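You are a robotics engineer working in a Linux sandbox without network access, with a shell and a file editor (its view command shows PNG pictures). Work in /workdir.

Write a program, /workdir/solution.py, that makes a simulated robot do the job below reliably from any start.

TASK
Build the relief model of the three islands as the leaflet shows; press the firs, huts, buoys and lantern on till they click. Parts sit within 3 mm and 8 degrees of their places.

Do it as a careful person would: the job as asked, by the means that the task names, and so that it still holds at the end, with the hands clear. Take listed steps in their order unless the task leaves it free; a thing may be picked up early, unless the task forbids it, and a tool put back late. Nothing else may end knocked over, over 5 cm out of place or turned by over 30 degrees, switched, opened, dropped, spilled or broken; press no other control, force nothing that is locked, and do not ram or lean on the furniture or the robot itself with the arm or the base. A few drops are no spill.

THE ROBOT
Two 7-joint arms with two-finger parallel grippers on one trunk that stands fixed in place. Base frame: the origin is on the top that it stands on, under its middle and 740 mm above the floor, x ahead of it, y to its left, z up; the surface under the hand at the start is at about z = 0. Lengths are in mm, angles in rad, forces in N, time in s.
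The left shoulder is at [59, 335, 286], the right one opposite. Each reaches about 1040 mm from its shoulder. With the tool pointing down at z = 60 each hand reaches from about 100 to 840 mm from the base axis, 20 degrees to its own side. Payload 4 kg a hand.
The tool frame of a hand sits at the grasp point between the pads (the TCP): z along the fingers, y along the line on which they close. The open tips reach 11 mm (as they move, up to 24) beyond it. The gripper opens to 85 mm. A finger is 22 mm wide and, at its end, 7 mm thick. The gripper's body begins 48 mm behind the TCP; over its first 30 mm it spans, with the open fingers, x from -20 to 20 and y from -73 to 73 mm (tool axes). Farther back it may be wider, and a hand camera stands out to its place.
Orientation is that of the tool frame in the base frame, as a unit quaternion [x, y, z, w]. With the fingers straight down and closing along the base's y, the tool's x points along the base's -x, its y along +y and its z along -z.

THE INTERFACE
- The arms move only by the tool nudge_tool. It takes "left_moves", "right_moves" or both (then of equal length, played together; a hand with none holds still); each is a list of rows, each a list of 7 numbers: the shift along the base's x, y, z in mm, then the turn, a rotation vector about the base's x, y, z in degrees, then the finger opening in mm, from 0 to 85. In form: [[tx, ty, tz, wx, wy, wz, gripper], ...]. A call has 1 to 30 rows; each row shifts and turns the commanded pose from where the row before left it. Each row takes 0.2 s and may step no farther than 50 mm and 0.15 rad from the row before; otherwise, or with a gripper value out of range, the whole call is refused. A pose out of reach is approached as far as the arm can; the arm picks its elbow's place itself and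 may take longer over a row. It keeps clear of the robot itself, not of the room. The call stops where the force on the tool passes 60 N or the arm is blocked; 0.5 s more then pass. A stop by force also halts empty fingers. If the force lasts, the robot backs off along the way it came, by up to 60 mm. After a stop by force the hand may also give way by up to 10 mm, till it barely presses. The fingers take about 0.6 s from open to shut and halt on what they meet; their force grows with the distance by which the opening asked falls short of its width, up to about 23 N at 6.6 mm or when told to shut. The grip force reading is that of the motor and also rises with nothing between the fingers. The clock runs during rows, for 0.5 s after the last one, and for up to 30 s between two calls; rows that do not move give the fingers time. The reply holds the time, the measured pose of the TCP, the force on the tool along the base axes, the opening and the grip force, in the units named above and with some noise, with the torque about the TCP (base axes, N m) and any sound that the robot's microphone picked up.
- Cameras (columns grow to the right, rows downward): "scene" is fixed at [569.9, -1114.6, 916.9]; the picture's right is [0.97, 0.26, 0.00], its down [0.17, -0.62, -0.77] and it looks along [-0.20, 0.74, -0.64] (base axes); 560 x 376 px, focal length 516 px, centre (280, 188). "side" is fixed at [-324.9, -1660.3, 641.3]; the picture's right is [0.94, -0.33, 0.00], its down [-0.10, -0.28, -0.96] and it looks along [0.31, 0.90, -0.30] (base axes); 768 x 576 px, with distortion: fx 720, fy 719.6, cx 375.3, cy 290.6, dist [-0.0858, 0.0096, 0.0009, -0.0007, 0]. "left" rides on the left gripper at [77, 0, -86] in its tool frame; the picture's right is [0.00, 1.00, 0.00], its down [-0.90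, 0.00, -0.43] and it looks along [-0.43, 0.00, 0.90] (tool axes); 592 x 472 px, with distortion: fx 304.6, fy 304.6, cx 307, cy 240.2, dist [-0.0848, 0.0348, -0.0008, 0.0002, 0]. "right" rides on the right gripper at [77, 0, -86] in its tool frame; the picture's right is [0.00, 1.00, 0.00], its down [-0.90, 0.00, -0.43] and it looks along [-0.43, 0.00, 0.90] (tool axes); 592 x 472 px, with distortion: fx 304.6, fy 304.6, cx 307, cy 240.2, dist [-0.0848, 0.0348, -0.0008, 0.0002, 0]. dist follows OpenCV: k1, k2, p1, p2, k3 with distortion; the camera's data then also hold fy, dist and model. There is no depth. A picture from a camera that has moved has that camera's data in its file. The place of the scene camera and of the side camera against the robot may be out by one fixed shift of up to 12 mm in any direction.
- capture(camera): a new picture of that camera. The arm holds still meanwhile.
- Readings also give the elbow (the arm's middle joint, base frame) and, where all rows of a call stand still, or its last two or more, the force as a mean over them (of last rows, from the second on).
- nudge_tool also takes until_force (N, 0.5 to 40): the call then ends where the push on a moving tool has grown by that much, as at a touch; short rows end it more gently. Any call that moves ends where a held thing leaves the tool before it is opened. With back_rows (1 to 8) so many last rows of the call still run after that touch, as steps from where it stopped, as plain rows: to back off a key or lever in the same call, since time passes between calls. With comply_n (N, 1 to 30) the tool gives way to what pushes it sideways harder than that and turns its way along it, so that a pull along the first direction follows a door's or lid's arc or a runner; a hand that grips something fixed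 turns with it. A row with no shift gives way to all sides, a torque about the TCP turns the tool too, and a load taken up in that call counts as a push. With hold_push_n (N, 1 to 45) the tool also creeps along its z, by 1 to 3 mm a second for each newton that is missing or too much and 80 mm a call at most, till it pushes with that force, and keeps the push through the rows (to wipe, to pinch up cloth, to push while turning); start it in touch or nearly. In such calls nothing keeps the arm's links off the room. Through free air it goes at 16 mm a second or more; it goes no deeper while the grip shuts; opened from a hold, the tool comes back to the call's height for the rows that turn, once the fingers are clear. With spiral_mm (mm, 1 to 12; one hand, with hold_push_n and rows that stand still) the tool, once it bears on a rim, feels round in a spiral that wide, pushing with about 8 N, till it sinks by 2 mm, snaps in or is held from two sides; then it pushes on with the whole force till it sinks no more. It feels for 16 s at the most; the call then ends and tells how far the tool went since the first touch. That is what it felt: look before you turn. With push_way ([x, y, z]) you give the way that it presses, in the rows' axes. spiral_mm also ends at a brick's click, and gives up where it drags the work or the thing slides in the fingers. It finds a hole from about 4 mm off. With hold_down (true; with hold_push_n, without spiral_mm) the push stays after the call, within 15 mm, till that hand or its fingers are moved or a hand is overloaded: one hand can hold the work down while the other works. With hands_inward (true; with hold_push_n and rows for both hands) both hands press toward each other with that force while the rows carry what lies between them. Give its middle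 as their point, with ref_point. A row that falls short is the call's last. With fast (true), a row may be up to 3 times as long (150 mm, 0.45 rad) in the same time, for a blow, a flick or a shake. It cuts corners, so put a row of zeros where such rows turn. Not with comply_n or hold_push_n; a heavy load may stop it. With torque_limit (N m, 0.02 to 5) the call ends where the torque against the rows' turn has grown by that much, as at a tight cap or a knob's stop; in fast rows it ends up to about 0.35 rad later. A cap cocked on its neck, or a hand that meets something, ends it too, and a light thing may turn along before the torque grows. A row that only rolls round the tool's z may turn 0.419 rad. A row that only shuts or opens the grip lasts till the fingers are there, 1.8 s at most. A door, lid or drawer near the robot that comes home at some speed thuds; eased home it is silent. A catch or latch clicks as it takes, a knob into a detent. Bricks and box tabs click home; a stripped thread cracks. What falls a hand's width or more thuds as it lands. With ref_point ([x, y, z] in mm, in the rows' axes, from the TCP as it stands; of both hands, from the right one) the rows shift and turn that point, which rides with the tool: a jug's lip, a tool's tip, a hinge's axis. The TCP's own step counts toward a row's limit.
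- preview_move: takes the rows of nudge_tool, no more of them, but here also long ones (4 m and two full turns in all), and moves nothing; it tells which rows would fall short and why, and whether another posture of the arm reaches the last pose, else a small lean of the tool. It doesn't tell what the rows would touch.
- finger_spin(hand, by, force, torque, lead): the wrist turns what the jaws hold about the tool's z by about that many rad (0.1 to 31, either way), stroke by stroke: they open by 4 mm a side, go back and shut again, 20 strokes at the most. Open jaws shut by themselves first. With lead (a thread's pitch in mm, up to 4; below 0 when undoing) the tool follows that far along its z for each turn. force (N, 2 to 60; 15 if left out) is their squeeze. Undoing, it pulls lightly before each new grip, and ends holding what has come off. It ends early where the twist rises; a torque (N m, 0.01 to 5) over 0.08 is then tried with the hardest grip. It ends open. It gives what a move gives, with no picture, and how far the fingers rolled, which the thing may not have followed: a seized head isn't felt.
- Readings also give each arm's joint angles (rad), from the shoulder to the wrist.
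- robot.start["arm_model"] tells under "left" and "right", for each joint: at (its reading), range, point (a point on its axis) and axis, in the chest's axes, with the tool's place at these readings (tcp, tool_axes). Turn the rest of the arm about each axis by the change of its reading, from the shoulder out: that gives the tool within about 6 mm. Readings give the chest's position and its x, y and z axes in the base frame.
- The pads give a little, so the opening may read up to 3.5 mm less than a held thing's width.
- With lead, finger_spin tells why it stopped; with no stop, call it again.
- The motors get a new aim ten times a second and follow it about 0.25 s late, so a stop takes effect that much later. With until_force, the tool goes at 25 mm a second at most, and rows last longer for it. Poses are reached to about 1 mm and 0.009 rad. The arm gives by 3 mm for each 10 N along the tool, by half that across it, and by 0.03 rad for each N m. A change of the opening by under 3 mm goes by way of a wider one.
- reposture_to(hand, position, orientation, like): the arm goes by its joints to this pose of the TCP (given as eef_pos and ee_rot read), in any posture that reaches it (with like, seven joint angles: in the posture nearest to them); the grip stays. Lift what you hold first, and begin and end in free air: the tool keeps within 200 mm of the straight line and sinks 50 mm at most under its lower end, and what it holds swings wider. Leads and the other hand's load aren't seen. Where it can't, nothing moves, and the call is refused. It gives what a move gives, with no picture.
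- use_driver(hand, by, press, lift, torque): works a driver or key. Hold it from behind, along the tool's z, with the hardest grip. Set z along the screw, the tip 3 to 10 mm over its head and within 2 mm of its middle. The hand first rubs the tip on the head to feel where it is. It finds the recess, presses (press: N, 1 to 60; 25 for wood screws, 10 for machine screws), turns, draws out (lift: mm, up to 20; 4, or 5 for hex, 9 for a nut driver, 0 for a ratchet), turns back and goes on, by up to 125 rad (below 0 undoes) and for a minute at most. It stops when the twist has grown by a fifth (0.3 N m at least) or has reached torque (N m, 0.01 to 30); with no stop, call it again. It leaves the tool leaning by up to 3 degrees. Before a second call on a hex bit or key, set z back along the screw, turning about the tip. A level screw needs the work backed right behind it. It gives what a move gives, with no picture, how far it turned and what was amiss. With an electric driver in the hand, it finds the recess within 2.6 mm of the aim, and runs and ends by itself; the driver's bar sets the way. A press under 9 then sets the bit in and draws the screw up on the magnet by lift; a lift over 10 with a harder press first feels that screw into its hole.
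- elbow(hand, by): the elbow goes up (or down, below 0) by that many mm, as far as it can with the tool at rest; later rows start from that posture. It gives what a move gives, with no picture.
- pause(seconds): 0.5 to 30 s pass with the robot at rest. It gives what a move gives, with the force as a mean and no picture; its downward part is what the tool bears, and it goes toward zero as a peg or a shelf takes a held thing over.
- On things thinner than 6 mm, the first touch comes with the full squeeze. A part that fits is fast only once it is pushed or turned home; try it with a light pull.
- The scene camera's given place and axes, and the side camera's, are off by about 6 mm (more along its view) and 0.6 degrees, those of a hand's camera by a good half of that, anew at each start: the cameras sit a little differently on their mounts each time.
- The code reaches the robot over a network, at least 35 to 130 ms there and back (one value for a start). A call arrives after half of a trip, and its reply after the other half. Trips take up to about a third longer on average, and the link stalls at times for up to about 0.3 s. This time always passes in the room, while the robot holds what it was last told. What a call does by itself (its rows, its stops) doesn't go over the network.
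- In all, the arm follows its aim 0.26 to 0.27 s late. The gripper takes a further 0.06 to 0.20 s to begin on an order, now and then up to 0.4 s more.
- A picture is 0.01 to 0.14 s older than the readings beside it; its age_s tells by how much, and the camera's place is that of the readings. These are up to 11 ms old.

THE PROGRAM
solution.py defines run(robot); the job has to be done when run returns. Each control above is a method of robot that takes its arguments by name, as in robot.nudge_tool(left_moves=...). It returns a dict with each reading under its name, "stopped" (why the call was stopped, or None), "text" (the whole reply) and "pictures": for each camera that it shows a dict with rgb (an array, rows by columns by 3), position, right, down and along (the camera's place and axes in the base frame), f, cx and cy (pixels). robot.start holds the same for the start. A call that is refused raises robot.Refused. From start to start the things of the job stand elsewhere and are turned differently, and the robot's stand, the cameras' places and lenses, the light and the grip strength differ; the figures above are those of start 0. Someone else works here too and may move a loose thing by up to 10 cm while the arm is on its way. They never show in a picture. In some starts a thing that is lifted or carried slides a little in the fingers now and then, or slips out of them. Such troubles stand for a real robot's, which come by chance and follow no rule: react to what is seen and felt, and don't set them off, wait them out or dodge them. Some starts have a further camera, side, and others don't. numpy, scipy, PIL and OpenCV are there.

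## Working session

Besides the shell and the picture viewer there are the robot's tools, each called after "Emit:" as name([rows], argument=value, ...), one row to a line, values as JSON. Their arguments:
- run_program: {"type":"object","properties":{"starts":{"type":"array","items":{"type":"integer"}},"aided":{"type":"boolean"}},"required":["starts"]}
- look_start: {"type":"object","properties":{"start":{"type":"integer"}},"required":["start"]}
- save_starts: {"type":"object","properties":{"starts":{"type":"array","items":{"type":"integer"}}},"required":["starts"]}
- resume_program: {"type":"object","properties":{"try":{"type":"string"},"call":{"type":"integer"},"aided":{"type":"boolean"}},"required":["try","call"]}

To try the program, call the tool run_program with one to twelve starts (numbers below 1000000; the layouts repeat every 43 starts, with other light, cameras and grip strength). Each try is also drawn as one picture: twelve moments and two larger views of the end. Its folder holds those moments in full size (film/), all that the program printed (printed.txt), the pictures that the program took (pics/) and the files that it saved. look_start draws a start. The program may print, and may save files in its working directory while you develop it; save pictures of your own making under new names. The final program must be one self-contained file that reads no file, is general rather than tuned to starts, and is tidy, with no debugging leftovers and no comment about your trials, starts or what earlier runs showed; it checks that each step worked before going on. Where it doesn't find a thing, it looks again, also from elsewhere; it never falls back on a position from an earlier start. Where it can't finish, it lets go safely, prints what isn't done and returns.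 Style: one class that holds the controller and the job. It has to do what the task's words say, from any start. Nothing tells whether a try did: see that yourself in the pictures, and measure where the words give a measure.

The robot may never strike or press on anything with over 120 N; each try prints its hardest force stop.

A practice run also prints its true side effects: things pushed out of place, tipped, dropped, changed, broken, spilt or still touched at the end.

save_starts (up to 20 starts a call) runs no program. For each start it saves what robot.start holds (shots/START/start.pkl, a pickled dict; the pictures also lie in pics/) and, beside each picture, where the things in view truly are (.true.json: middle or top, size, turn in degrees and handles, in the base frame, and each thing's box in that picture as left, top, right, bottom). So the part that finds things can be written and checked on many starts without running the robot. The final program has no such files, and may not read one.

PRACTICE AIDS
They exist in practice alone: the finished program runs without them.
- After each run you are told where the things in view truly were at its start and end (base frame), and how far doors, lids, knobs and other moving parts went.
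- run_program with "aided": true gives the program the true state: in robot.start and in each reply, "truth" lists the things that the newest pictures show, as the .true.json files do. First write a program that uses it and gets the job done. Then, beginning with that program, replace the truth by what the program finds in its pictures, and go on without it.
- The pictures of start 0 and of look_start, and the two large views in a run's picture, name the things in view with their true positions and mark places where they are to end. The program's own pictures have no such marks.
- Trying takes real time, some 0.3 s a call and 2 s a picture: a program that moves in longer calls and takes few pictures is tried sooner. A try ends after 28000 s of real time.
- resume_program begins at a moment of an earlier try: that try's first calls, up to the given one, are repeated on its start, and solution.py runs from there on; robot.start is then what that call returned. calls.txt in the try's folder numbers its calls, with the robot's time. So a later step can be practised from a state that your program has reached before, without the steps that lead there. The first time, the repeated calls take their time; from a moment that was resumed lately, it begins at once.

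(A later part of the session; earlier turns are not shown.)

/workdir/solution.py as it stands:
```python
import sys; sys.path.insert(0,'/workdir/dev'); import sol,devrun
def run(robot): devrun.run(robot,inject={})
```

```bash
cd /workdir; ls; ls src dev; wc -l src/*; cat build.sh; cat dev/wrap.sh
```

```text
build.sh
dev
pics
runs
shots
solution.py
src
start0
view
dev:
__pycache__
a.txt
b.txt
ba1.py
bares.pkl
bias.py
boardcams.pkl
boardcams2.pkl
c1.py
calls.py
cam.py
cases
cl.py
col1.pkl
col1.py
col2.py
col3.py
crops.py
cs.py
devrun.py
dump1.py
ed.py
final.py
final_024.py
final_031.py
g1.py
gr2.py
gr3.py
j1.py
k1.py
k2.py
lib0.py
lib1.py
loc1.py
loc2.py
m1.py
m2.py
m3.py
m4.py
mc.py
mc0.txt
mc1.txt
mcrun.sh
mkstate.py
mount0.pkl
o0.txt
o1.txt
old014
ortho.npy
outl.pkl
pegs.npy
pics.py
pp.py
prof.py
rec.py
refit.py
rp.py
seat1.py
seat2.py
sol.py
sol013.py
sol019.py
sol_old.py
src013
st3.pkl
starts.json
str1.py
t.py
t1.py
t10.py
t2.py
t3.py
t3b.py
t4.py
t5.py
t6.py
t7.py
t8.py
t9.py
t_ik.py
v269.pkl
v273.pkl
v282.pkl
vt.py
w1.py
w10.py
w11.py
w12.py
w13.py
w2.py
w3.py
w4.py
w5.py
w6.py
w7.py
w8.py
w9.py
way1.py
way2.py
way3.py
wrap.sh
x1.py
x2.py
x3.py
x4.py
xp.py

src:
a_head.py
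b_kit.py
c_vision.py
d_find.py
e_arm.py
f_plan.py
g_builder.py
outlines.txt
    87 src/a_head.py
   231 src/b_kit.py
   256 src/c_vision.py
   248 src/d_find.py
   191 src/e_arm.py
   230 src/f_plan.py
  1063 src/g_builder.py
    52 src/outlines.txt
  2358 total
#!/bin/bash
cd /workdir/src
python3 - <<'P'
import glob,re
s='\n\n'.join(open(f).read().strip('\n')+'\n' for f in sorted(glob.glob('?_*.py')))
s=s.replace('#OUTLINES\n',open('outlines.txt').read())
open('/workdir/dev/sol.py','w').write(s)
s=re.sub(r'    def debug\(.*\n.*\n\n','',s)
s=re.sub(r' *self\.debug\(.*\n','',s)
s=s.replace(", self.reading['clock'], self.robot.n)",")")
open('/workdir/dev/final.py','w').write(s)
compile(s,'final','exec')
for i,l in enumerate(s.split('\n')):
    if len(l)>100 or 'debug' in l or 'robot.n)' in l: print(i+1,len(l),l.strip()[:70])
P
cat > /workdir/solution.py <<X
import sys; sys.path.insert(0,'/workdir/dev'); import sol,devrun
def run(robot): devrun.run(robot,$1)
X
```

```bash
cd /workdir; cat src/g_builder.py
```

```text
# ---------------------------------------------------------------- the robot and its job

LINK_RADIUS = 50.0
ARM_BERTH = 78.0
HOVER = 75.0
CLEARING = 22.0
AWKWARD = 7.0
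ATTEMPTS = 14


class ReliefBuilder:
    """Controls the robot and builds the model.

    A setback raises RuntimeError and is followed by another attempt at the step.
    """

    def __init__(self, robot):
        self.robot = robot
        self.setbacks = (RuntimeError, ValueError, cv2.error, robot.Refused)
        self.reading = robot.start
        self.sounds = ''
        self.arms = [self.set_up_arm(hand) for hand in ('right', 'left')]
        self.working = self.arms[0]
        self.shapes = {kind: make_part(kind) for kind in dict.fromkeys(step[0] for step in STEPS)}
        self.grasps = {kind: make_grasps(shape) for kind, shape in self.shapes.items()}
        self.board_shape, self.peg_shape = make_board()
        self.board = None
        self.steps = [make_step(*step) for step in STEPS]
        self.parts = []
        self.last_seen = {}
        self.bare = np.zeros(TABLE.shape[:2], bool)
        self.unknown = None

    def set_up_arm(self, hand):
        arm = make_arm(self.reading['arm_model'][hand], np.array(self.reading['chest position']))
        arm.hand = hand
        arm.aim, arm.opening, arm.load = self.tool(arm), WIDE_OPEN, None
        arm.mount, arm.calibrated, arm.parked = CAMERA_IN_TOOL, False, False
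        arm.gains, arm.biases = [], []
        arm.errand, arm.source, arm.shunned, arm.reluctance = None, None, [], 2.0
        return arm

    # ------------------------------------------------------------ readings and plain moves

    def tool(self, arm):
        turn = Rotation.from_quat(self.reading[arm.hand + '_ee_rot']).as_matrix()
        return frame(self.reading[arm.hand + '_eef_pos'], turn=turn)

    def joints(self, arm):
        return np.array(self.reading[arm.hand + '_joint angles'])

    def width(self, arm):
        return float(np.clip(self.reading[arm.hand + '_width'], 0, WIDE_OPEN))

    def take_reply(self, arm, reply, aim):
        """Notes a move's reply and tells whether the move ran to its end."""
        self.reading = reply
        self.sounds += ''.join(line for line in reply['text'].splitlines() if 'heard' in line)
        arm.aim = self.tool(arm) if reply['stopped'] else aim
        if arm.load and self.width(arm) < 0.4 * arm.load.width:
            load, arm.load, arm.errand = arm.load, None, arm.source
            self.last_seen[load.kind] = arm.aim[:3, 3]
            raise RuntimeError(f'the {load.kind} left the fingers')
        return not reply['stopped']

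    def follow(self, arm, poses, **options):
        """Takes the tool through the poses, one in each row; tells whether it got to the last."""
        for first in range(0, len(poses), 30):
            way = [arm.aim, *poses[first:first + 30]]
            rows = [np.r_[(b - a)[:3, 3], np.degrees(spin_vector(b[:3, :3] @ a[:3, :3].T)),
                          arm.opening].tolist() for a, b in zip(way, way[1:])]
            reply = self.robot.nudge_tool(**{arm.hand + '_moves': rows}, **options)
            if not self.take_reply(arm, reply, way[-1]):
                return False
        return True

    def glide(self, arm, goal, step=30.0, **options):
        return self.follow(arm, between(arm.aim, goal, step), **options)

    def advance(self, arm, shift, force):
        """Shifts the tool, slowly at first and at last, till it meets that force."""
        length = np.linalg.norm(shift)
        slow = min(8 / length, 0.4)
        shares = np.r_[np.linspace(0, slow, 5)[1:-1],
                       np.linspace(slow, 1 - slow, int((1 - 2 * slow) * length / 4) + 2),
                       np.linspace(1 - slow, 1, 5)[1:]]
        return self.follow(arm, [shifted(arm.aim, share * shift) for share in shares],
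                           until_force=force)

    def push_down(self, arm, force, **options):
        self.follow(arm, [arm.aim] * 4, hold_push_n=force, push_way=[0, 0, -1], **options)
        arm.aim = self.tool(arm)

    def grip(self, arm, opening):
        opening = float(np.clip(opening, 0, WIDE_OPEN))
        if abs(opening - arm.opening) > 1:
            arm.opening = opening
            self.follow(arm, [arm.aim] * 2)

    def jump(self, arm, goal, joints):
        """Moves the arm by its joints."""
        reply = self.robot.reposture_to(
            hand=arm.hand, position=goal[:3, 3].tolist(), like=joints.tolist(),
            orientation=Rotation.from_matrix(goal[:3, :3]).as_quat().tolist())
        if not self.take_reply(arm, reply, goal):
            raise RuntimeError(f'the {arm.hand} arm was stopped on its way')

    def move_to(self, arm, goal):
        """Takes the tool exactly to a goal nearby; the arm keeps its posture."""
        try:
            self.jump(arm, goal, self.joints(arm))
        except self.robot.Refused:
            if not self.glide(arm, goal):
                raise

    # ------------------------------------------------------------ keeping clear of things

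    def built(self, board):
        return [(self.shapes[step.kind], board @ step.seat) for step in self.steps if step.done]

    def known_things(self, without=None):
        """The shape and pose of the board and of each part that has been seen."""
        loose = [(part.shape, part.pose) for part in self.parts if part is not without]
        if self.board is None:
            return loose
        return [(self.board_shape, self.board), (self.peg_shape, self.board),
                *self.built(self.board), *loose]

    def room_for(self, arm, without=None, planned=False):
        """Points on all that the arm has to keep clear of, the other arm and the x of the wall.

        In a planned room the other arm is taken to be parked. The space under the post's crossbar
        counts as free only for taking a part that lies there.
        """
        if self.unknown is None:
            self.unknown = unknown_things(self.bare)
        other, = (each for each in self.arms if each is not arm)
        joints = self.parking_posture(other) if planned else self.joints(other)
        hand = apply(tool_at(other, joints), [(0, 0, -20), (0, 0, -70), (50, 0, -110)])
        points = np.vstack([apply(pose, shape.skin) for shape, pose in self.known_things(without)]
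                           + [self.unknown, TRUNK, ARM_FOOT + arm.base]
                           + ([] if by_post(without) else [UNDER_CROSSBAR]))
        return Record(by_y=points[points[:, 1].argsort()].T.copy(),
                      high=cKDTree(points[points[:, 2] > 35]),
                      other=cKDTree(np.vstack([arm_balls(other, joints)[0], hand])),
                      wall=TABLE[0, self.bare.sum(0) > 20, 0].max(initial=640))

    def link_gaps(self, arm, joints, room):
        balls = arm_balls(arm, joints)[:, 11:-2]
        gaps = np.min([room.high.query(balls, distance_upper_bound=150)[0], balls[..., 2],
                       room.other.query(balls)[0] - ARM_BERTH, room.wall - balls[..., 0]], axis=0)
        return gaps.min(1) - LINK_RADIUS

    def hand_gap(self, tool, hulls, room, standing=False):
        """The gap between the hulls of a hand and the room.

        For a hand that is standing on something, whatever is lower than its tips doesn't count.
        """
        corners = apply(tool, np.vstack([hull.corners for hull in hulls]))
        (back, right, lowest), (front, left, _) = corners.min(0), corners.max(0)
        x, _, z = strip = room.by_y[:, slice(*room.by_y[1].searchsorted((right - 40, left + 40)))]
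        floor = lowest - (1 if standing else 40)
        points = strip.T[(x > back - 40) & (x < front + 40) & (z > floor)]
        return min(np.inf if standing and lowest > 1 else lowest, room.wall - 5 - front,
                   *(gap_to(hull, tool, points) for hull in hulls),
                   gap_to(hulls[0], tool, room.other.data, ARM_BERTH + 40) - ARM_BERTH)

    def hulls(self, arm):
        """The hulls of the hand as it is now, and of its load."""
        return [gripper_hull(round(self.width(arm)))] + ([arm.load.hull] if arm.load else [])

    def way_margin(self, arm, postures, room):
        """How safe the way through the postures is: infinite if it is roomy, below 0 if blocked.

        Near its ends a way needs little more room than there is at these ends.
        """
        path = np.vstack([np.linspace(a, b, int(np.abs(b - a).max() / 0.06) + 2)
                          for a, b in zip(postures, postures[1:])])
        tools, gaps = forward(arm, path)[0], self.link_gaps(arm, path, room)
        if gaps.min() < min(0, gaps[0] - 5, gaps[-1] - 5):
            return gaps.min()
        gaps = np.minimum(gaps, [self.hand_gap(tool, self.hulls(arm), room) for tool in tools])
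        gone = np.cumsum([0, *np.linalg.norm(np.diff(tools[:, :3, 3], axis=0), axis=1)])
        wanted = np.minimum(gaps[0] + 0.2 * gone, gaps[-1] + 0.2 * (gone[-1] - gone))
        wanted = np.minimum(0.8 * wanted - 3, 25)
        return np.inf if (gaps >= wanted).all() else (gaps - np.minimum(wanted, 0.4 * wanted)).min()

    def travel(self, arm, goal, joints):
        """Takes the arm to the goal by the most direct way that is clear."""
        room, best, way = self.room_for(arm), 0, None
        for number, option in enumerate(ways_between(arm, self.joints(arm), joints)):
            margin = self.way_margin(arm, option, room)
            if margin > best:
                best, way = margin, option
            if best == np.inf or number > 8 and best > 3:
                break
        if way is None:
            raise RuntimeError(f'the {arm.hand} arm has no clear way')
        stops = np.vstack([np.linspace(a, b, int(abs(b[0] - a[0]) / 1.2) + 2)[1:]
                           for a, b in zip(way, way[1:])])
        arm.parked = False
        for posture in stops[:-1]:
            self.jump(arm, tool_at(arm, posture), posture)
        self.jump(arm, goal, joints)

    def clear_height(self, arm, tool, room):
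        """The least height of the tool at which the hand and its load pass over things."""
        hulls = self.hulls(arm)
        tool = shifted(tool, (16 - lowest_point(hulls, tool)) * UP)
        while tool[2, 3] < 260:
            gap = self.hand_gap(tool, hulls, room)
            if gap > 11:
                return tool[2, 3]
            tool = shifted(tool, max(12 - gap, 5) * UP)
        return np.inf

    def low_way(self, arm, goal, joints):
        """Tool poses that take the load toward the goal, low over the table; or None."""
        room, start = self.room_for(arm), self.joints(arm)
        span = (goal - arm.aim)[:3, 3]
        best, way = np.inf, None
        for bulge in (0, 60, -60, 120, -120, 200, -200):
            count = max((np.linalg.norm(span) + 2 * abs(bulge)) / 20,
                        np.abs(joints - start).max() / 0.08)
            shares = np.linspace(0, 1, int(count) + 2)[:, None]
            postures = start + shares * (joints - start)
            tools = forward(arm, postures)[0]
            tools[:, :3, 3] += ((1 - shares) * (arm.aim - tools[0])[:3, 3]
                                + bulge * np.sin(np.pi * shares) * unit(np.cross(span, UP)))
            heights = np.array([self.clear_height(arm, tool, room) for tool in tools])
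            heights[[0, -1]] = np.maximum(heights[[0, -1]], (arm.aim[2, 3], goal[2, 3]))
            tools[:, 2, 3] = heights = ndimage.maximum_filter1d(heights, 5)
            if heights.sum() < best:
                postures, solved = solve_joints(arm, tools, postures)
                if solved.all() and self.link_gaps(arm, postures, room).min() > 5:
                    best, way = heights.sum(), tools
        return way

    def carry(self, arm, station):
        """Takes the load to above the station; low where that can be done, as it might fall."""
        way = self.low_way(arm, station.above, station.joints)
        if way is None:
            self.glide(arm, shifted(arm.aim, max(100 - arm.aim[2, 3], 0) * UP))
            self.travel(arm, station.above, station.joints)
            return
        way = [arm.aim, way[0], *way, way[-1], station.above]
        if not self.follow(arm, [pose for a, b in zip(way, way[1:]) for pose in between(a, b)]):
            raise RuntimeError(f'the {arm.hand} arm was stopped on its way')

    def parking_posture(self, arm):
        """The arm swung out to its own side, high over the table."""
        posture = CARRY_POSTURE.copy()
        posture[0] = np.sign(arm.base[1] * arm.axes[0, 2]) * np.pi / 2
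        posture[6] = np.clip(self.joints(arm)[6], -2.5, 2.5)
        return posture

    def park(self, arm):
        if not arm.parked:
            posture = self.parking_posture(arm)
            self.travel(arm, tool_at(arm, posture), posture)
            arm.parked = True

    def work_with(self, arm):
        for other in self.arms:
            if other is not arm:
                self.park(other)
        self.working = arm

    # ------------------------------------------------------------ looking

    def look(self, arm, picture=None):
        """A view from the hand's camera."""
        picture = picture or self.robot.capture(camera=arm.hand)['pictures'][arm.hand]
        gain = table_gain(picture['rgb'])
        arm.gains += [] if gain is None else [gain]
        usual = np.median(arm.gains or [np.ones(3)], axis=0)
        exposure = 1 if gain is None else np.clip((gain / usual).mean(), 0.87, 1.15)
        view = make_view(picture, usual * exposure)
        tool = view.pose @ inverse(CAMERA_IN_TOOL)
        arm.biases.append(tool[:3, 3] - self.tool(arm)[:3, 3])
        view.tool = shifted(tool, -np.median(arm.biases, axis=0))
        view.pose = view.tool @ arm.mount
        hide_fingers(view, view.tool, self.width(arm))
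        return view

    def look_at(self, target, reach, arms=None, heading=None, slant=0.2):
        """Brings a camera over the target and returns its view; None if no arm gets there."""
        options, rooms = [], {}
        for arm in arms or self.arms:
            rooms[arm.hand] = self.room_for(arm, planned=True)
            costs, poses = zip(*look_poses(arm.base, target, reach, slant))
            for cost, pose, posture, solved in zip(costs, poses, *solve_joints(arm, poses)):
                cost += 0.3 * abs(posture[6] - self.joints(arm)[6]) + 3 * (arm is not self.working)
                if heading is not None:
                    cost += abs((heading_of(pose) - heading + 180) % 360 - 180) / 15
                options += [(cost, arm, pose, posture)] if solved else []
        for _, arm, pose, posture in sorted(options, key=lambda option: option[0]):
            if (self.hand_gap(pose, [gripper_hull(WIDE_OPEN)], rooms[arm.hand]) > 30
                    and self.link_gaps(arm, posture, rooms[arm.hand])[0] > 20):
                try:
                    self.work_with(arm)
                    self.grip(arm, WIDE_OPEN)
                    self.travel(arm, pose, posture)
< truncated lines 306-775 >
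...len(pegs):
                break
            middle = apply(arm.aim @ arm.load.pose, arm.load.shape.middle)
            self.give_way(arm, pegs[np.linalg.norm(pegs - middle, axis=1).argmin()], UP, (1, 1, 1))
        kind = arm.load.kind
        self.let_go(arm, self.width(arm) + 9, 25 * UP)
        raise RuntimeError(f'the {kind} is caught on something')

    def check_grip(self, arm, view):
        """Finds how the held part sits in the fingers now; it may have slid or tipped in them."""
        shape, pose = arm.load.shape, view.tool @ arm.load.pose
        play = (1, 0.5, 0.25, 1, 0.01, 0.01) if shape.turned else (1, 0.5, 0.08, 0.01, 0.01, 3)
        level = frame(yaw=heading_of(view.tool))[:3, :3]
        match = fit([view], shape, pose, play, (8, 5, 3, 2), level)
        pads = view.tool @ frame((0, 0, finger_tip(arm.load.width) - 4))
        starts = [match.pose]
        if match.score < 0.7:
            starts += [pads @ twist((x, 0, z, 0, pitch, 0)) @ inverse(pads) @ pose
                       for x in (0, -6, 6) for z in (0, 4) for pitch in (0, -12, 12)]
        slid = best_of(fit([view], shape, start, (2, 0.5, 3, 1, 8, 3), (12, 8, 5, 3, 2),
                           view.tool[:3, :3]) for start in starts)
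        # A part slides down but never up; if it seems to, its distance has been misjudged.
        risen = (slid.pose @ inverse(pose) @ pads - pads)[2, 3]
        ray = unit(slid.middle - view.pose[:3, 3])
        slid.pose = shifted(slid.pose, ray * np.clip(risen / max(-ray[2], 0.3), 0, 3))
        self.debug('grip', match.score, (match.pose - pose)[:3, 3] @ view.tool[:3, :3], slid.score, (slid.pose - pose)[:3, 3] @ view.tool[:3, :3], angle_between(slid.pose, match.pose), self.width(arm) - arm.load.width)
        if slid.score > match.score + 0.12:
            match = slid
            self.debug('SLID')
        if match.score < 0.4:
            arm.errand = None
            raise RuntimeError(f'the {shape.kind} sits badly in the fingers')
        arm.load = make_load(shape, inverse(view.tool) @ match.pose, self.width(arm))

    def held(self, arm):
        """The grasp that the hand has on its load."""
        return Record(pose=inverse(arm.load.pose), width=arm.load.width)

    def line_up(self, arm, step):
        """Brings the held part over its pegs; returns the station that seats it."""
        for looks in range(5):
            station = self.seat_station(arm, step, self.held(arm), self.room_for(arm),
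                                        self.joints(arm)[6], slack=0)
            if station is None:
                raise RuntimeError(f'the {step.kind} cannot be put on with this grip')
            arm.errand = station.tool
            if looks and self.is_near(arm, station.above):
                return station
            self.carry(arm, station)
            view = self.look(arm)
            self.check_grip(arm, view)
            if not self.track_board(covered(view, [(arm.load.shape, view.tool @ arm.load.pose)])):
                self.put_down(arm, step)
                self.find_board_again()
                raise RuntimeError('the board is not where it was')
        raise RuntimeError(f'the {step.kind} could not be lined up')

    def give_way(self, arm, pivot, way, axes):
        """Bears lightly along the way, then shifts and turns the load as the pegs push it.

        It turns about the pivot, and only about those of the base's axes that are marked.
        """
        start = arm.aim
        self.follow(arm, [shifted(start, 2 * way)] * 4)
        force = np.array(self.reading[arm.hand + '_mean force'])
        couple = self.reading[arm.hand + '_moment'] - np.cross(pivot - start[:3, 3], force) / 1000
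        turn = np.clip(20 * np.sign(couple) * np.maximum(np.abs(couple) - 0.03, 0), -1.2, 1.2)
        yielding = twist((*np.clip(0.22 * force[:2], -1, 1), 0, *(turn * axes)))
        self.debug('feel', force, couple * 100, axes, self.tool(arm)[:3, 3] - start[:3, 3])
        self.follow(arm, [frame(pivot) @ yielding @ frame(-pivot) @ start] * 2)

    def insert(self, arm, step, seated):
        """Slides the held part down its pegs; returns how far the tool stays above seated."""
        def left():
            return self.tool(arm)[2, 3] - seated[2, 3]

        self.move_to(arm, shifted(seated, (step.entry + 8) * UP))
        self.sounds = ''
        self.advance(arm, -12.5 * UP, 3)
        for number, force in enumerate((4, 4, 5, 5, 5, 6, 6, 6, 7, 8, 9, 10)):
            if left() > step.entry + 2 or number > 1 and left() > step.entry - 1.5:
                break
            depth = np.clip(step.entry - left(), 0, arm.load.shape.high[2])
            pegs = [x for x, top in step.pegs if top > min(left(), step.entry - 1)]
            pivot = apply(arm.aim @ arm.load.pose, (np.mean(pegs), 0, depth / 2))
            self.give_way(arm, pivot, -UP, (depth > 6, depth > 6, len(pegs) > 1))
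            pressing = step.clicks and left() < step.entry - 3
            self.advance(arm, -max(left() + 4, 2) * UP, max(force, 8 * pressing))
            self.debug('low', left(), (self.tool(arm) - seated)[:2, 3], np.array(self.reading[arm.hand + '_ft_force']), self.sounds)
            if left() < 1.5 or 'snap' in self.sounds or number > 1 and left() < 3.5:
                break
        if step.clicks and 'snap' not in self.sounds and left() < 3.5:
            self.push_down(arm, 12)
            self.debug('push', self.tool(arm)[:3, 3] - seated[:3, 3], self.sounds)
        return left()

    def let_go(self, arm, opening, way):
        """Opens the fingers and draws the hand back by way, then up."""
        self.last_seen[arm.load.kind], arm.load = arm.aim[:3, 3], None
        self.grip(arm, opening)
        clear = shifted(arm.aim, way)
        self.follow(arm, between(arm.aim, clear, 4) + between(clear, shifted(clear, 50 * UP), 15))

    def height_seen(self, view, step):
        """How far above its seat the view shows the step's part; None if it isn't on its pegs."""
        shape = self.shapes[step.kind]
        self.track_board(covered(view, [(shape, self.board @ step.seat)]))
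        seat = self.board @ step.seat
        spread = (0.3, 0.3, 4, 0.5, 0.5 if shape.turned else 2, 0.5)
        match = best_of(fit([view], shape, shifted(seat, rise * UP), spread, axes=seat[:3, :3])
                        for rise in np.arange(0, step.entry + 1, 6))
        self.debug('seen', match.score, match.share, (match.pose - seat)[:3, 3])
        height = match.middle[2] - apply(seat, shape.middle)[2]
        return height if match.score > 0.45 and height > -7 else None

    def press_home(self, arm, step, station):
        """Pushes the part down with the finger tips; returns how much too high they felt it."""
        shape = self.shapes[step.kind]
        straddle = max(0.45 * (shape.high[1] - shape.low[1]), 8)
        self.grip(arm, 1.5 if 'boat' in step.kind else straddle)
        start = shape.high[2] + min(step.entry, 20)
        self.move_to(arm, shifted(station.tool, start * UP))
        self.advance(arm, -start * UP, 6)
        self.push_down(arm, 16)
        felt = lowest_point(self.hulls(arm), arm.aim) - step.seat[2, 3] - shape.high[2]
        self.debug('press', felt, self.sounds)
        self.glide(arm, shifted(arm.aim, 3 * UP))
        self.grip(arm, station.opening)
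        self.glide(arm, shifted(station.tool, (step.entry + 65) * UP))
        return felt

    def see_home(self, arm, step, station):
        """Checks that the part sits on its seat, and has clicked if it should; else presses it.

        One view tells a height only roughly, so a click or the touch of a press counts for more.
        """
        felt = np.inf
        for presses in range(4):
            height = self.height_seen(self.look(arm), step)
            if height is None:
                raise RuntimeError(f'the {step.kind} is not on its pegs')
            clicked = self.sounds.rfind('snap') > self.sounds.rfind('pop')
            sure = clicked if step.clicks else felt < 1.5
            if height < 6 and sure or height < 3 and (presses > 1 or not step.clicks):
                step.done = True
                return
            felt = self.press_home(arm, step, station)
        step.stuck = True
        raise RuntimeError(f'the {step.kind} does not go home')

    def put_on(self, arm, step):
        """Slides the held part onto its pegs and lets go; where it misses, it looks again."""
        for offset in (0, 0, 1.5, -1.5):
            station = self.line_up(arm, step)
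            seated = shifted(station.tool, offset * np.cross(station.tool[:3, 1], UP))
            left = self.insert(arm, step, seated)
            if left < step.entry - 4:
                self.let_go(arm, station.opening, (step.entry + 10 - left) * UP)
                return self.see_home(arm, step, station)
            self.lift(arm)
        raise RuntimeError(f'the {step.kind} did not go on its pegs')

    def put_down(self, arm, step):
        """Sets the held part on a free place of the table."""
        shape = arm.load.shape
        places = self.free_places(step, arm.aim[:3, 3])
        station = self.free_station(arm, shape, self.held(arm), places, self.room_for(arm),
                                    self.joints(arm)[6])
        if station is None:
            raise RuntimeError(f'there is no room to put the {shape.kind} down')
        self.debug('put down', station.cost, station.pose[:3, 3], tilt_of(station.pose), 180 - tilt_of(station.tool))
        arm.errand = station.tool
        self.carry(arm, station)
        self.advance(arm, -(CLEARING + 3) * UP, 3)
        self.glide(arm, shifted(arm.aim, UP))
        self.let_go(arm, station.opening, -25 * unit(station.tool[:3, 2] - UP))
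        if tilt_of(station.pose) < 25:
            place = frame(station.pose[:3, 3] * (1, 1, 0), heading_of(station.pose))
            self.note_part(Record(shape=shape, pose=place), 0.5)

    def set_down_here(self, arm):
        """Lowers the load onto whatever is under it, and lets go."""
        self.advance(arm, -(lowest_point([arm.load.hull], arm.aim) + 3) * UP, 3)
        self.let_go(arm, self.width(arm) + 9, 25 * UP)

    def free_hand(self, step):
        """Gets the hand empty and clear of things, as it may not be after a setback."""
        arm = self.working
        if arm.load:
            self.lift(arm)
            if not any(self.succeeds(self.put_down, arm, step) or not arm.load for _ in range(3)):
                self.set_down_here(arm)
        if self.hand_gap(arm.aim, self.hulls(arm), self.room_for(arm)) < 35 or not arm.opening:
            self.grip(arm, arm.opening or self.width(arm) + 9)
            self.advance(arm, max(85 - lowest_point(self.hulls(arm), arm.aim), 10) * UP, 10)

    def finish_on_pegs(self, step):
        """Sees the step's part home if it has landed on its pegs; tells whether it has."""
        seat = self.board @ step.seat
        for part in [] if step.stuck else self.parts_for(step)[0]:
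            offset = inverse(seat) @ part.pose
            askew = tilt_of(offset) if part.shape.turned else angle_between(seat, part.pose)
            if np.linalg.norm(offset[:2, 3]) < 4 and offset[2, 3] < step.entry - 1 and askew < 12:
                step.stuck = True
                self.drop_parts([part])
                for arm, _, station in self.seaters(step):
                    if not arm.calibrated:
                        self.calibrate(arm)
                    self.work_with(arm)
                    self.grip(arm, station.opening)
                    self.travel(arm, shifted(station.tool, (step.entry + 65) * UP), station.joints)
                    self.sounds = ''
                    self.see_home(arm, step, station)
                    break
                return True
        return False

    # ------------------------------------------------------------ the job

    def attempt(self, step, in_doubt):
        """Brings a part to its seat, or at least to a better place."""
        self.free_hand(step)
        if in_doubt:
            self.find_board_again()
        if self.parts_for(step)[1]:
            self.search(step)
        if not self.parts_for(step)[0]:
            step.misses += 1
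            raise RuntimeError(f'the {step.kind} was not found')
        if not self.finish_on_pegs(step):
            plan = self.approach(step)
            self.debug('plan', plan.arm.hand, plan.purpose, plan.cost, plan.grasp.pose[:3, 3], 180 - tilt_of(plan.take.tool), 180 - tilt_of(plan.grasp.pose), plan.part.middle, plan.part.quality)
            if plan.purpose == 'slide':
                return self.slide(plan)
            self.pick(plan)
            step.stuck = False
            if plan.purpose == 'seat':
                self.put_on(plan.arm, step)
            else:
                self.put_down(plan.arm, step)

    def succeeds(self, action, *terms):
        """Tells whether the action went without a setback; after one, the arms vary their ways."""
        for arm in self.arms:
            arm.errand = None
        try:
            action(*terms)
        except self.setbacks as setback:
            print(f'Setback: {setback}.', self.reading['clock'], self.robot.n)
            for arm in self.arms:
                arm.shunned += [] if arm.errand is None else [arm.errand]
            return False
        return True

    def get_ready(self):
        """Finds the board, calibrates a camera on it and looks for the parts."""
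        self.locate_board()
        arms = sorted(self.arms, key=lambda arm: np.linalg.norm(arm.base - self.board[:3, 3]))
        if not any(self.succeeds(self.calibrate, arm) for arm in arms):
            raise RuntimeError('the board does not show clearly')
        self.survey()

    def do_step(self, step):
        for arm in self.arms:
            arm.shunned = []
        for number in range(ATTEMPTS):
            if step.done or step.misses > 2:
                break
            self.succeeds(self.attempt, step, number % 5 == 4)
        self.succeeds(self.free_hand, step)

    def debug(self, *items):
        print('   ', *(f'{item:.2f}' if isinstance(item, float) else np.round(item, 1) if isinstance(item, np.ndarray) else item for item in items), file=self.robot.trace)

    def build(self):
        """Takes the steps in order; one that would cover an unfinished step is left out."""
        if any(self.succeeds(self.get_ready) for _ in range(2)):
            for number, step in enumerate(self.steps):
                self.debug('STEP', step.kind, self.reading['clock'], self.robot.n)
                if all(other.done for other in self.steps[:number] if other.site == step.site):
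                    self.do_step(step)
        for arm in self.arms:
            self.succeeds(self.park, arm)
        left = [step.kind for step in self.steps if not step.done]
        print(f'Not done: {", ".join(left)}.' if left else 'The model is built.')


def run(robot):
    ReliefBuilder(robot).build()
```

```bash
cd /workdir; sed -n 300,560p src/g_builder.py
```

```text
            if (self.hand_gap(pose, [gripper_hull(WIDE_OPEN)], rooms[arm.hand]) > 30
                    and self.link_gaps(arm, posture, rooms[arm.hand])[0] > 20):
                try:
                    self.work_with(arm)
                    self.grip(arm, WIDE_OPEN)
                    self.travel(arm, pose, posture)
                except self.setbacks:
                    continue
                return self.look(arm)
        return None

    def match_board(self, view, pose, spread, reaches):
        view = covered(view, [(self.peg_shape, pose), *self.built(pose)])
        return fit([view], self.board_shape, pose, spread, reaches)

    def track_board(self, view):
        """Updates the board's pose from a view of a calibrated camera; tells whether it could."""
        flat = (4, 4, 0.01, 0.01, 0.01, 2)
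        match = self.match_board(view, self.board, flat, (8, 4, 2.5, 2))
        if match.score < 0.7:
            starts = self.board, find_board(view, self.board_shape)[1]
            match = best_of([match] + [self.match_board(view, pose, flat, (20, 14, 8, 4, 2.5, 2))
                                       for pose in starts])
        self.debug('board', match.score, match.share, (match.pose - self.board)[:2, 3], heading_of(match.pose) - heading_of(self.board))
        if match.score >= 0.5:
            self.board = match.pose
        return match.score >= 0.5

    def locate_board(self):
        """Finds the board roughly, in the first pictures or else by looking along the table."""
        pictures = self.robot.start['pictures']
        views = [self.look(arm, pictures[arm.hand]) for arm in self.arms]
        for name in sorted(pictures.keys() - {arm.hand for arm in self.arms}):
            gain = table_gain(pictures[name]['rgb'])
            views += [] if gain is None else [make_view(pictures[name], gain)]
        for y in (-150, 150, -450, 450, -750, -300, 0, -600, 300, 0):
            score, pose = max((find_board(view, self.board_shape) for view in views if view),
                              key=lambda found: found[0])
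            if score > 0.38:
                self.board = pose
                return
            views.append(self.look_at(np.array([300.0, y, 0]), 400))
        raise RuntimeError('the board was not found')

    def find_board_again(self):
        for heading in (0, 120, 240):
            view = self.look_at(self.board[:3, 3], 380, self.calibrated_arms(), heading)
            if view and self.track_board(view):
                return

    def calibrated_arms(self):
        return [arm for arm in self.arms if arm.calibrated]

    def calibrate(self, arm):
        """Finds how the hand's camera sits, from views of the board from several sides."""
        loose = (5, 5, 4, 0.6, 0.6, 2)
        sightings = []
        first = heading_of(self.tool(arm))
        for turn, reach in ((0, 370), (90, 290), (180, 330), (270, 270), (45, 300), (225, 350),
                            (135, 380), (315, 340)):
            view = self.look_at(self.board[:3, 3], reach, [arm], first + turn)
            if view is None:
                continue
            match = self.match_board(view, self.board, loose, (10, 6, 4, 2.5, 2))
            if match.score < 0.5:
                match = self.match_board(view, find_board(view, self.board_shape)[1], loose,
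                                         (16, 10, 6, 4, 2.5, 2))
            if match.score < 0.5:
                continue
            self.board = frame(match.pose[:3, 3] * (1, 1, 0), heading_of(match.pose))
            sightings = sightings[-3:] + [(view, match.edges)]
            if len(sightings) == 4:
                views, edges = zip(*sightings)
                board, mount, error = solve_mount(edges, self.board, arm.mount)
                if error < 0.5:
                    self.board, arm.mount, arm.calibrated = board, mount, True
                    for view in views:
                        view.pose = view.tool @ mount
                        self.take_stock(view)
                    return
        arm.reluctance += 6
        raise RuntimeError(f'the {arm.hand} camera could not be calibrated')

    # ------------------------------------------------------------ the loose parts

    def is_on_board(self, point):
        return (np.abs(apply(inverse(self.board), point)[:2]) < np.array(BOARD_SIZE) / 2).all()

    def note_part(self, match, quality, astray=False):
        """Lists a part, unless a better sighting claims its place.

        A part is astray if it doesn't stand upright on the table.
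        """
        found = Record(kind=match.shape.kind, shape=match.shape, pose=match.pose, astray=astray,
                       middle=apply(match.pose, match.shape.middle), quality=quality)
        rivals = [part for part in self.parts if overlap(part, found)
                  and (part.shape.key == found.shape.key or not (part.astray or astray))]
        if all(quality > part.quality for part in rivals):
            self.drop_parts(rivals)
            self.parts.append(found)

    def drop_parts(self, parts):
        self.last_seen.update((part.kind, part.middle) for part in parts)
        self.parts = [part for part in self.parts if not any(part is other for other in parts)]

    def take_stock(self, view, least=0.5):
        """Updates the list of upright parts and the map of the bare table from a view."""
        self.drop_parts([part for part in self.parts if is_gone(view, part.shape, part.pose)])
        listed = [part for part in self.parts
                  if not part.astray and in_sight(view, part.shape, part.pose)]
        matches = [fit_resting(view, part.shape, part.pose) for part in listed]
        self.drop_parts([part for part, match in zip(listed, matches)
                         if match.score > 0.7 and not overlap(part, match)])
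        sure = [part for part in self.parts if part.astray]
        sure += [match for match in matches if match.score > 0.75]
        explained = covered(view, [(self.board_shape, self.board),
                                   *((each.shape, each.pose) for each in sure)]).hidden
        wanted = dict.fromkeys(step.kind for step in self.steps if not step.done)
        matches += detect(view, [self.shapes[kind] for kind in wanted], explained)
        for match in matches:
            quality = (match.score * min(match.share / 0.7, 1)
                       - np.linalg.norm(match.middle - view.pose[:3, 3]) / 2500)
            if (match.score > least and quality > 0.4 and not self.is_on_board(match.middle)
                    and np.hypot(*match.middle[:2]) > POST_FOOT
                    and table_around(view, match) > 0.4):
                self.note_part(match, quality)
        self.bare |= bare_table(view, covered(view, self.known_things()).hidden > view.hidden)
        self.unknown = None

    def survey(self):
        """Looks over the table around the board."""
        for y, x in ((-320, 140), (-320, 460), (0, 460), (320, 460), (320, 140), (0, 100)):
            view = self.look_at(np.array([x, self.board[1, 3] + y, 0]), 390)
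            if view:
                self.take_stock(view)

    def parts_for(self, step):
        """The surest parts of the step's kind, as many as are needed, and how many are missing."""
        needed = sum(other.kind == step.kind and not other.done for other in self.steps)
        parts = sorted((part for part in self.parts if part.kind == step.kind),
                       key=lambda part: -part.quality)[:needed]
        return parts, needed - len(parts)

    def examine(self, step, spot):
        """Looks at a spot from three sides, and lists the step's part if it lies there anyhow."""
        shape, views = self.shapes[step.kind], []
        first = heading_of(self.tool(self.working))
        for turn, reach in product((0, 120, 240), (190 + shape.size / 3, 280, 340)):
            if len(views) <= turn // 120:
                view = self.look_at(spot, reach, self.calibrated_arms(), first + turn, slant=0.45)
                views += [view] if view else []
        if len(views) < 2:
            return
        match = locate(views, shape, self.known_things(), spot)
        self.debug('examine', spot, match.score, match.share, match.middle, tilt_of(match.pose))
        if match.score > 0.4:
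            astray = tilt_of(match.pose) > 8 or match.middle[2] > shape.middle[2] + 3
            if not astray:
                match.pose = (frame(match.middle * (1, 1, 0), heading_of(match.pose))
                              @ frame(-shape.middle * (1, 1, 0)))
            self.note_part(match, 1.0, astray)

    def search(self, step):
        """Looks for a missing part from ever more places, first where it was last seen."""
        def doubt(sighting):
            return np.linalg.norm(sighting[0] - around) - 400 * min(sighting[1], 0.5)

        around = self.last_seen.get(step.kind, self.board[:3, 3]) * (1, 1, 0)
        spots = lattice((60, 300, 540), self.board[1, 3] + np.arange(-600, 601, 240), 0)
        spots = sorted(spots.reshape(-1, 3), key=lambda spot: np.linalg.norm(spot - around))
        open_table = ndimage.uniform_filter(self.bare.astype(float), 15)
        examined, missing = [], self.parts_for(step)[1]
        for number, spot in enumerate([around] * 3 + spots):
            heading = heading_of(self.tool(self.working)) + (120 if number in (1, 2) else 0)
            view = self.look_at(spot, 320, heading=heading)
            if view is None:
                continue
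            if self.working.calibrated and self.is_on_board(spot):
                self.track_board(view)
            self.take_stock(view, least=0.75)
            for stray, share in sorted(strays(view, self.shapes[step.kind], self.known_things()),
                                       key=doubt):
                if (self.parts_for(step)[1] >= missing and (step.misses or share > 0.2)
                        and at_cell(open_table, stray) > (0.3 if step.misses else 0.6)
                        and all(np.linalg.norm(stray - other) > 35 for other in examined)):
                    examined.append(stray)
                    self.examine(step, stray)
            if self.parts_for(step)[1] < missing:
                return

    # ------------------------------------------------------------ planning

    def reachable(self, arm, tools, rise, room, slack, aslant=False):
        """The numbers of the tool poses that the arm reaches, with its postures backed off."""
        numbers = [number for number, tool in enumerate(tools) if may_reach(arm, tool, 2 * slack)]
        if not numbers:
            return []
        joints, solved = solve_joints(arm, [backed_off(tools[number], by, aslant)
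                                            for by in (0, rise) for number in numbers])
        solved &= self.link_gaps(arm, joints, room) > 5 + slack
        solved &= np.abs(joints[:, 6]) < arm.limits[6, 1] - 0.05 * slack
        return [(numbers[k], joints[len(numbers) + k])
                for k in np.flatnonzero(solved.reshape(2, -1).all(0))]

    def station(self, arm, poses, grasp, room, rise, roll, costs=None, slack=3.0, aslant=False):
        """Of the poses of a part, the one where the arm best holds it with the grasp, or None.

        The hand comes in by rise, from above or else aslant along its fingers. It should roll its
        wrist little from the angle roll, and avoid the poses at which it has had setbacks.
        """
        tools = [pose @ grasp.pose for pose in poses]
        options = []
        for number, joints in self.reachable(arm, tools, rise, room, slack, aslant):
            tool = tools[number]
            cost = 0.25 * abs(joints[6] - roll) + (costs[number] if costs else 0)
            for other in arm.shunned:
                if distance(tool, other) < 40:
                    cost += (2 + 2 * (abs(tool[:3, 1] @ other[:3, 1]) > 0.8)
                             + 2 * (angle_between(tool, other) < 12))
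            options.append(Record(pose=poses[number], tool=tool, joints=joints, cost=cost,
                                  above=backed_off(tool, rise, aslant)))
        best = None
        for option in sorted(options, key=lambda option: option.cost):
            if best and option.cost >= best.cost:
                break
            way = [option.tool] + (between(option.tool, option.above, 20) if aslant else [])
            for spare, cramped in ((16, 0), (9, 1.5)):
                opening = min(grasp.width + spare, WIDE_OPEN)
                hulls = [gripper_hull(round(width)) for width in (opening, grasp.width)]
                gap = min(self.hand_gap(tool, hulls, room, standing=True) for tool in way)
                cost = option.cost + cramped + max(slack + 6 - gap, 0) / 2
                if gap > slack and (best is None or cost < best.cost):
                    best = Record(**{**vars(option), 'cost': cost, 'opening': opening})
        return best

    def take_station(self, arm, part, poses, grasp, room, slack=3.0):
        return self.station(arm, poses, grasp, room, HOVER, self.joints(arm)[6], slack=slack,
                            aslant=by_post(part))

    def seat_station(self, arm, step, grasp, room, roll, slack=3.0):
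        """The station that seats the step's part, with the camera over the board if it can be."""
        seat = self.board @ step.seat
        seats = turned_copies(seat) if self.shapes[step.kind].turned else [seat]
        costs = [distance(pose @ grasp.pose @ CAMERA_IN_TOOL, shifted(self.board, 150 * UP)) / 100
                 for pose in seats]
        return self.station(arm, seats, grasp, room, step.entry + CLEARING, roll, costs, slack)

    def seaters(self, step):
        """The arms and grasps that can seat the step's part, and their stations, the best first."""
        rooms = [(arm, self.room_for(arm, planned=True)) for arm in self.arms
                 if arm.calibrated or arm.reluctance < AWKWARD]
        for grasp, (arm, room) in product(self.grasps[step.kind], rooms):
            station = self.seat_station(arm, step, grasp, room, self.joints(arm)[6])
            if station:
                yield arm, grasp, station

    def free_places(self, step, near):
        """Upright poses on the bare table, with costs; low where a hand can take the part home."""
        shape = self.shapes[step.kind]
        free = self.bare.astype(np.uint8)
        for thing, pose in self.known_things():
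```

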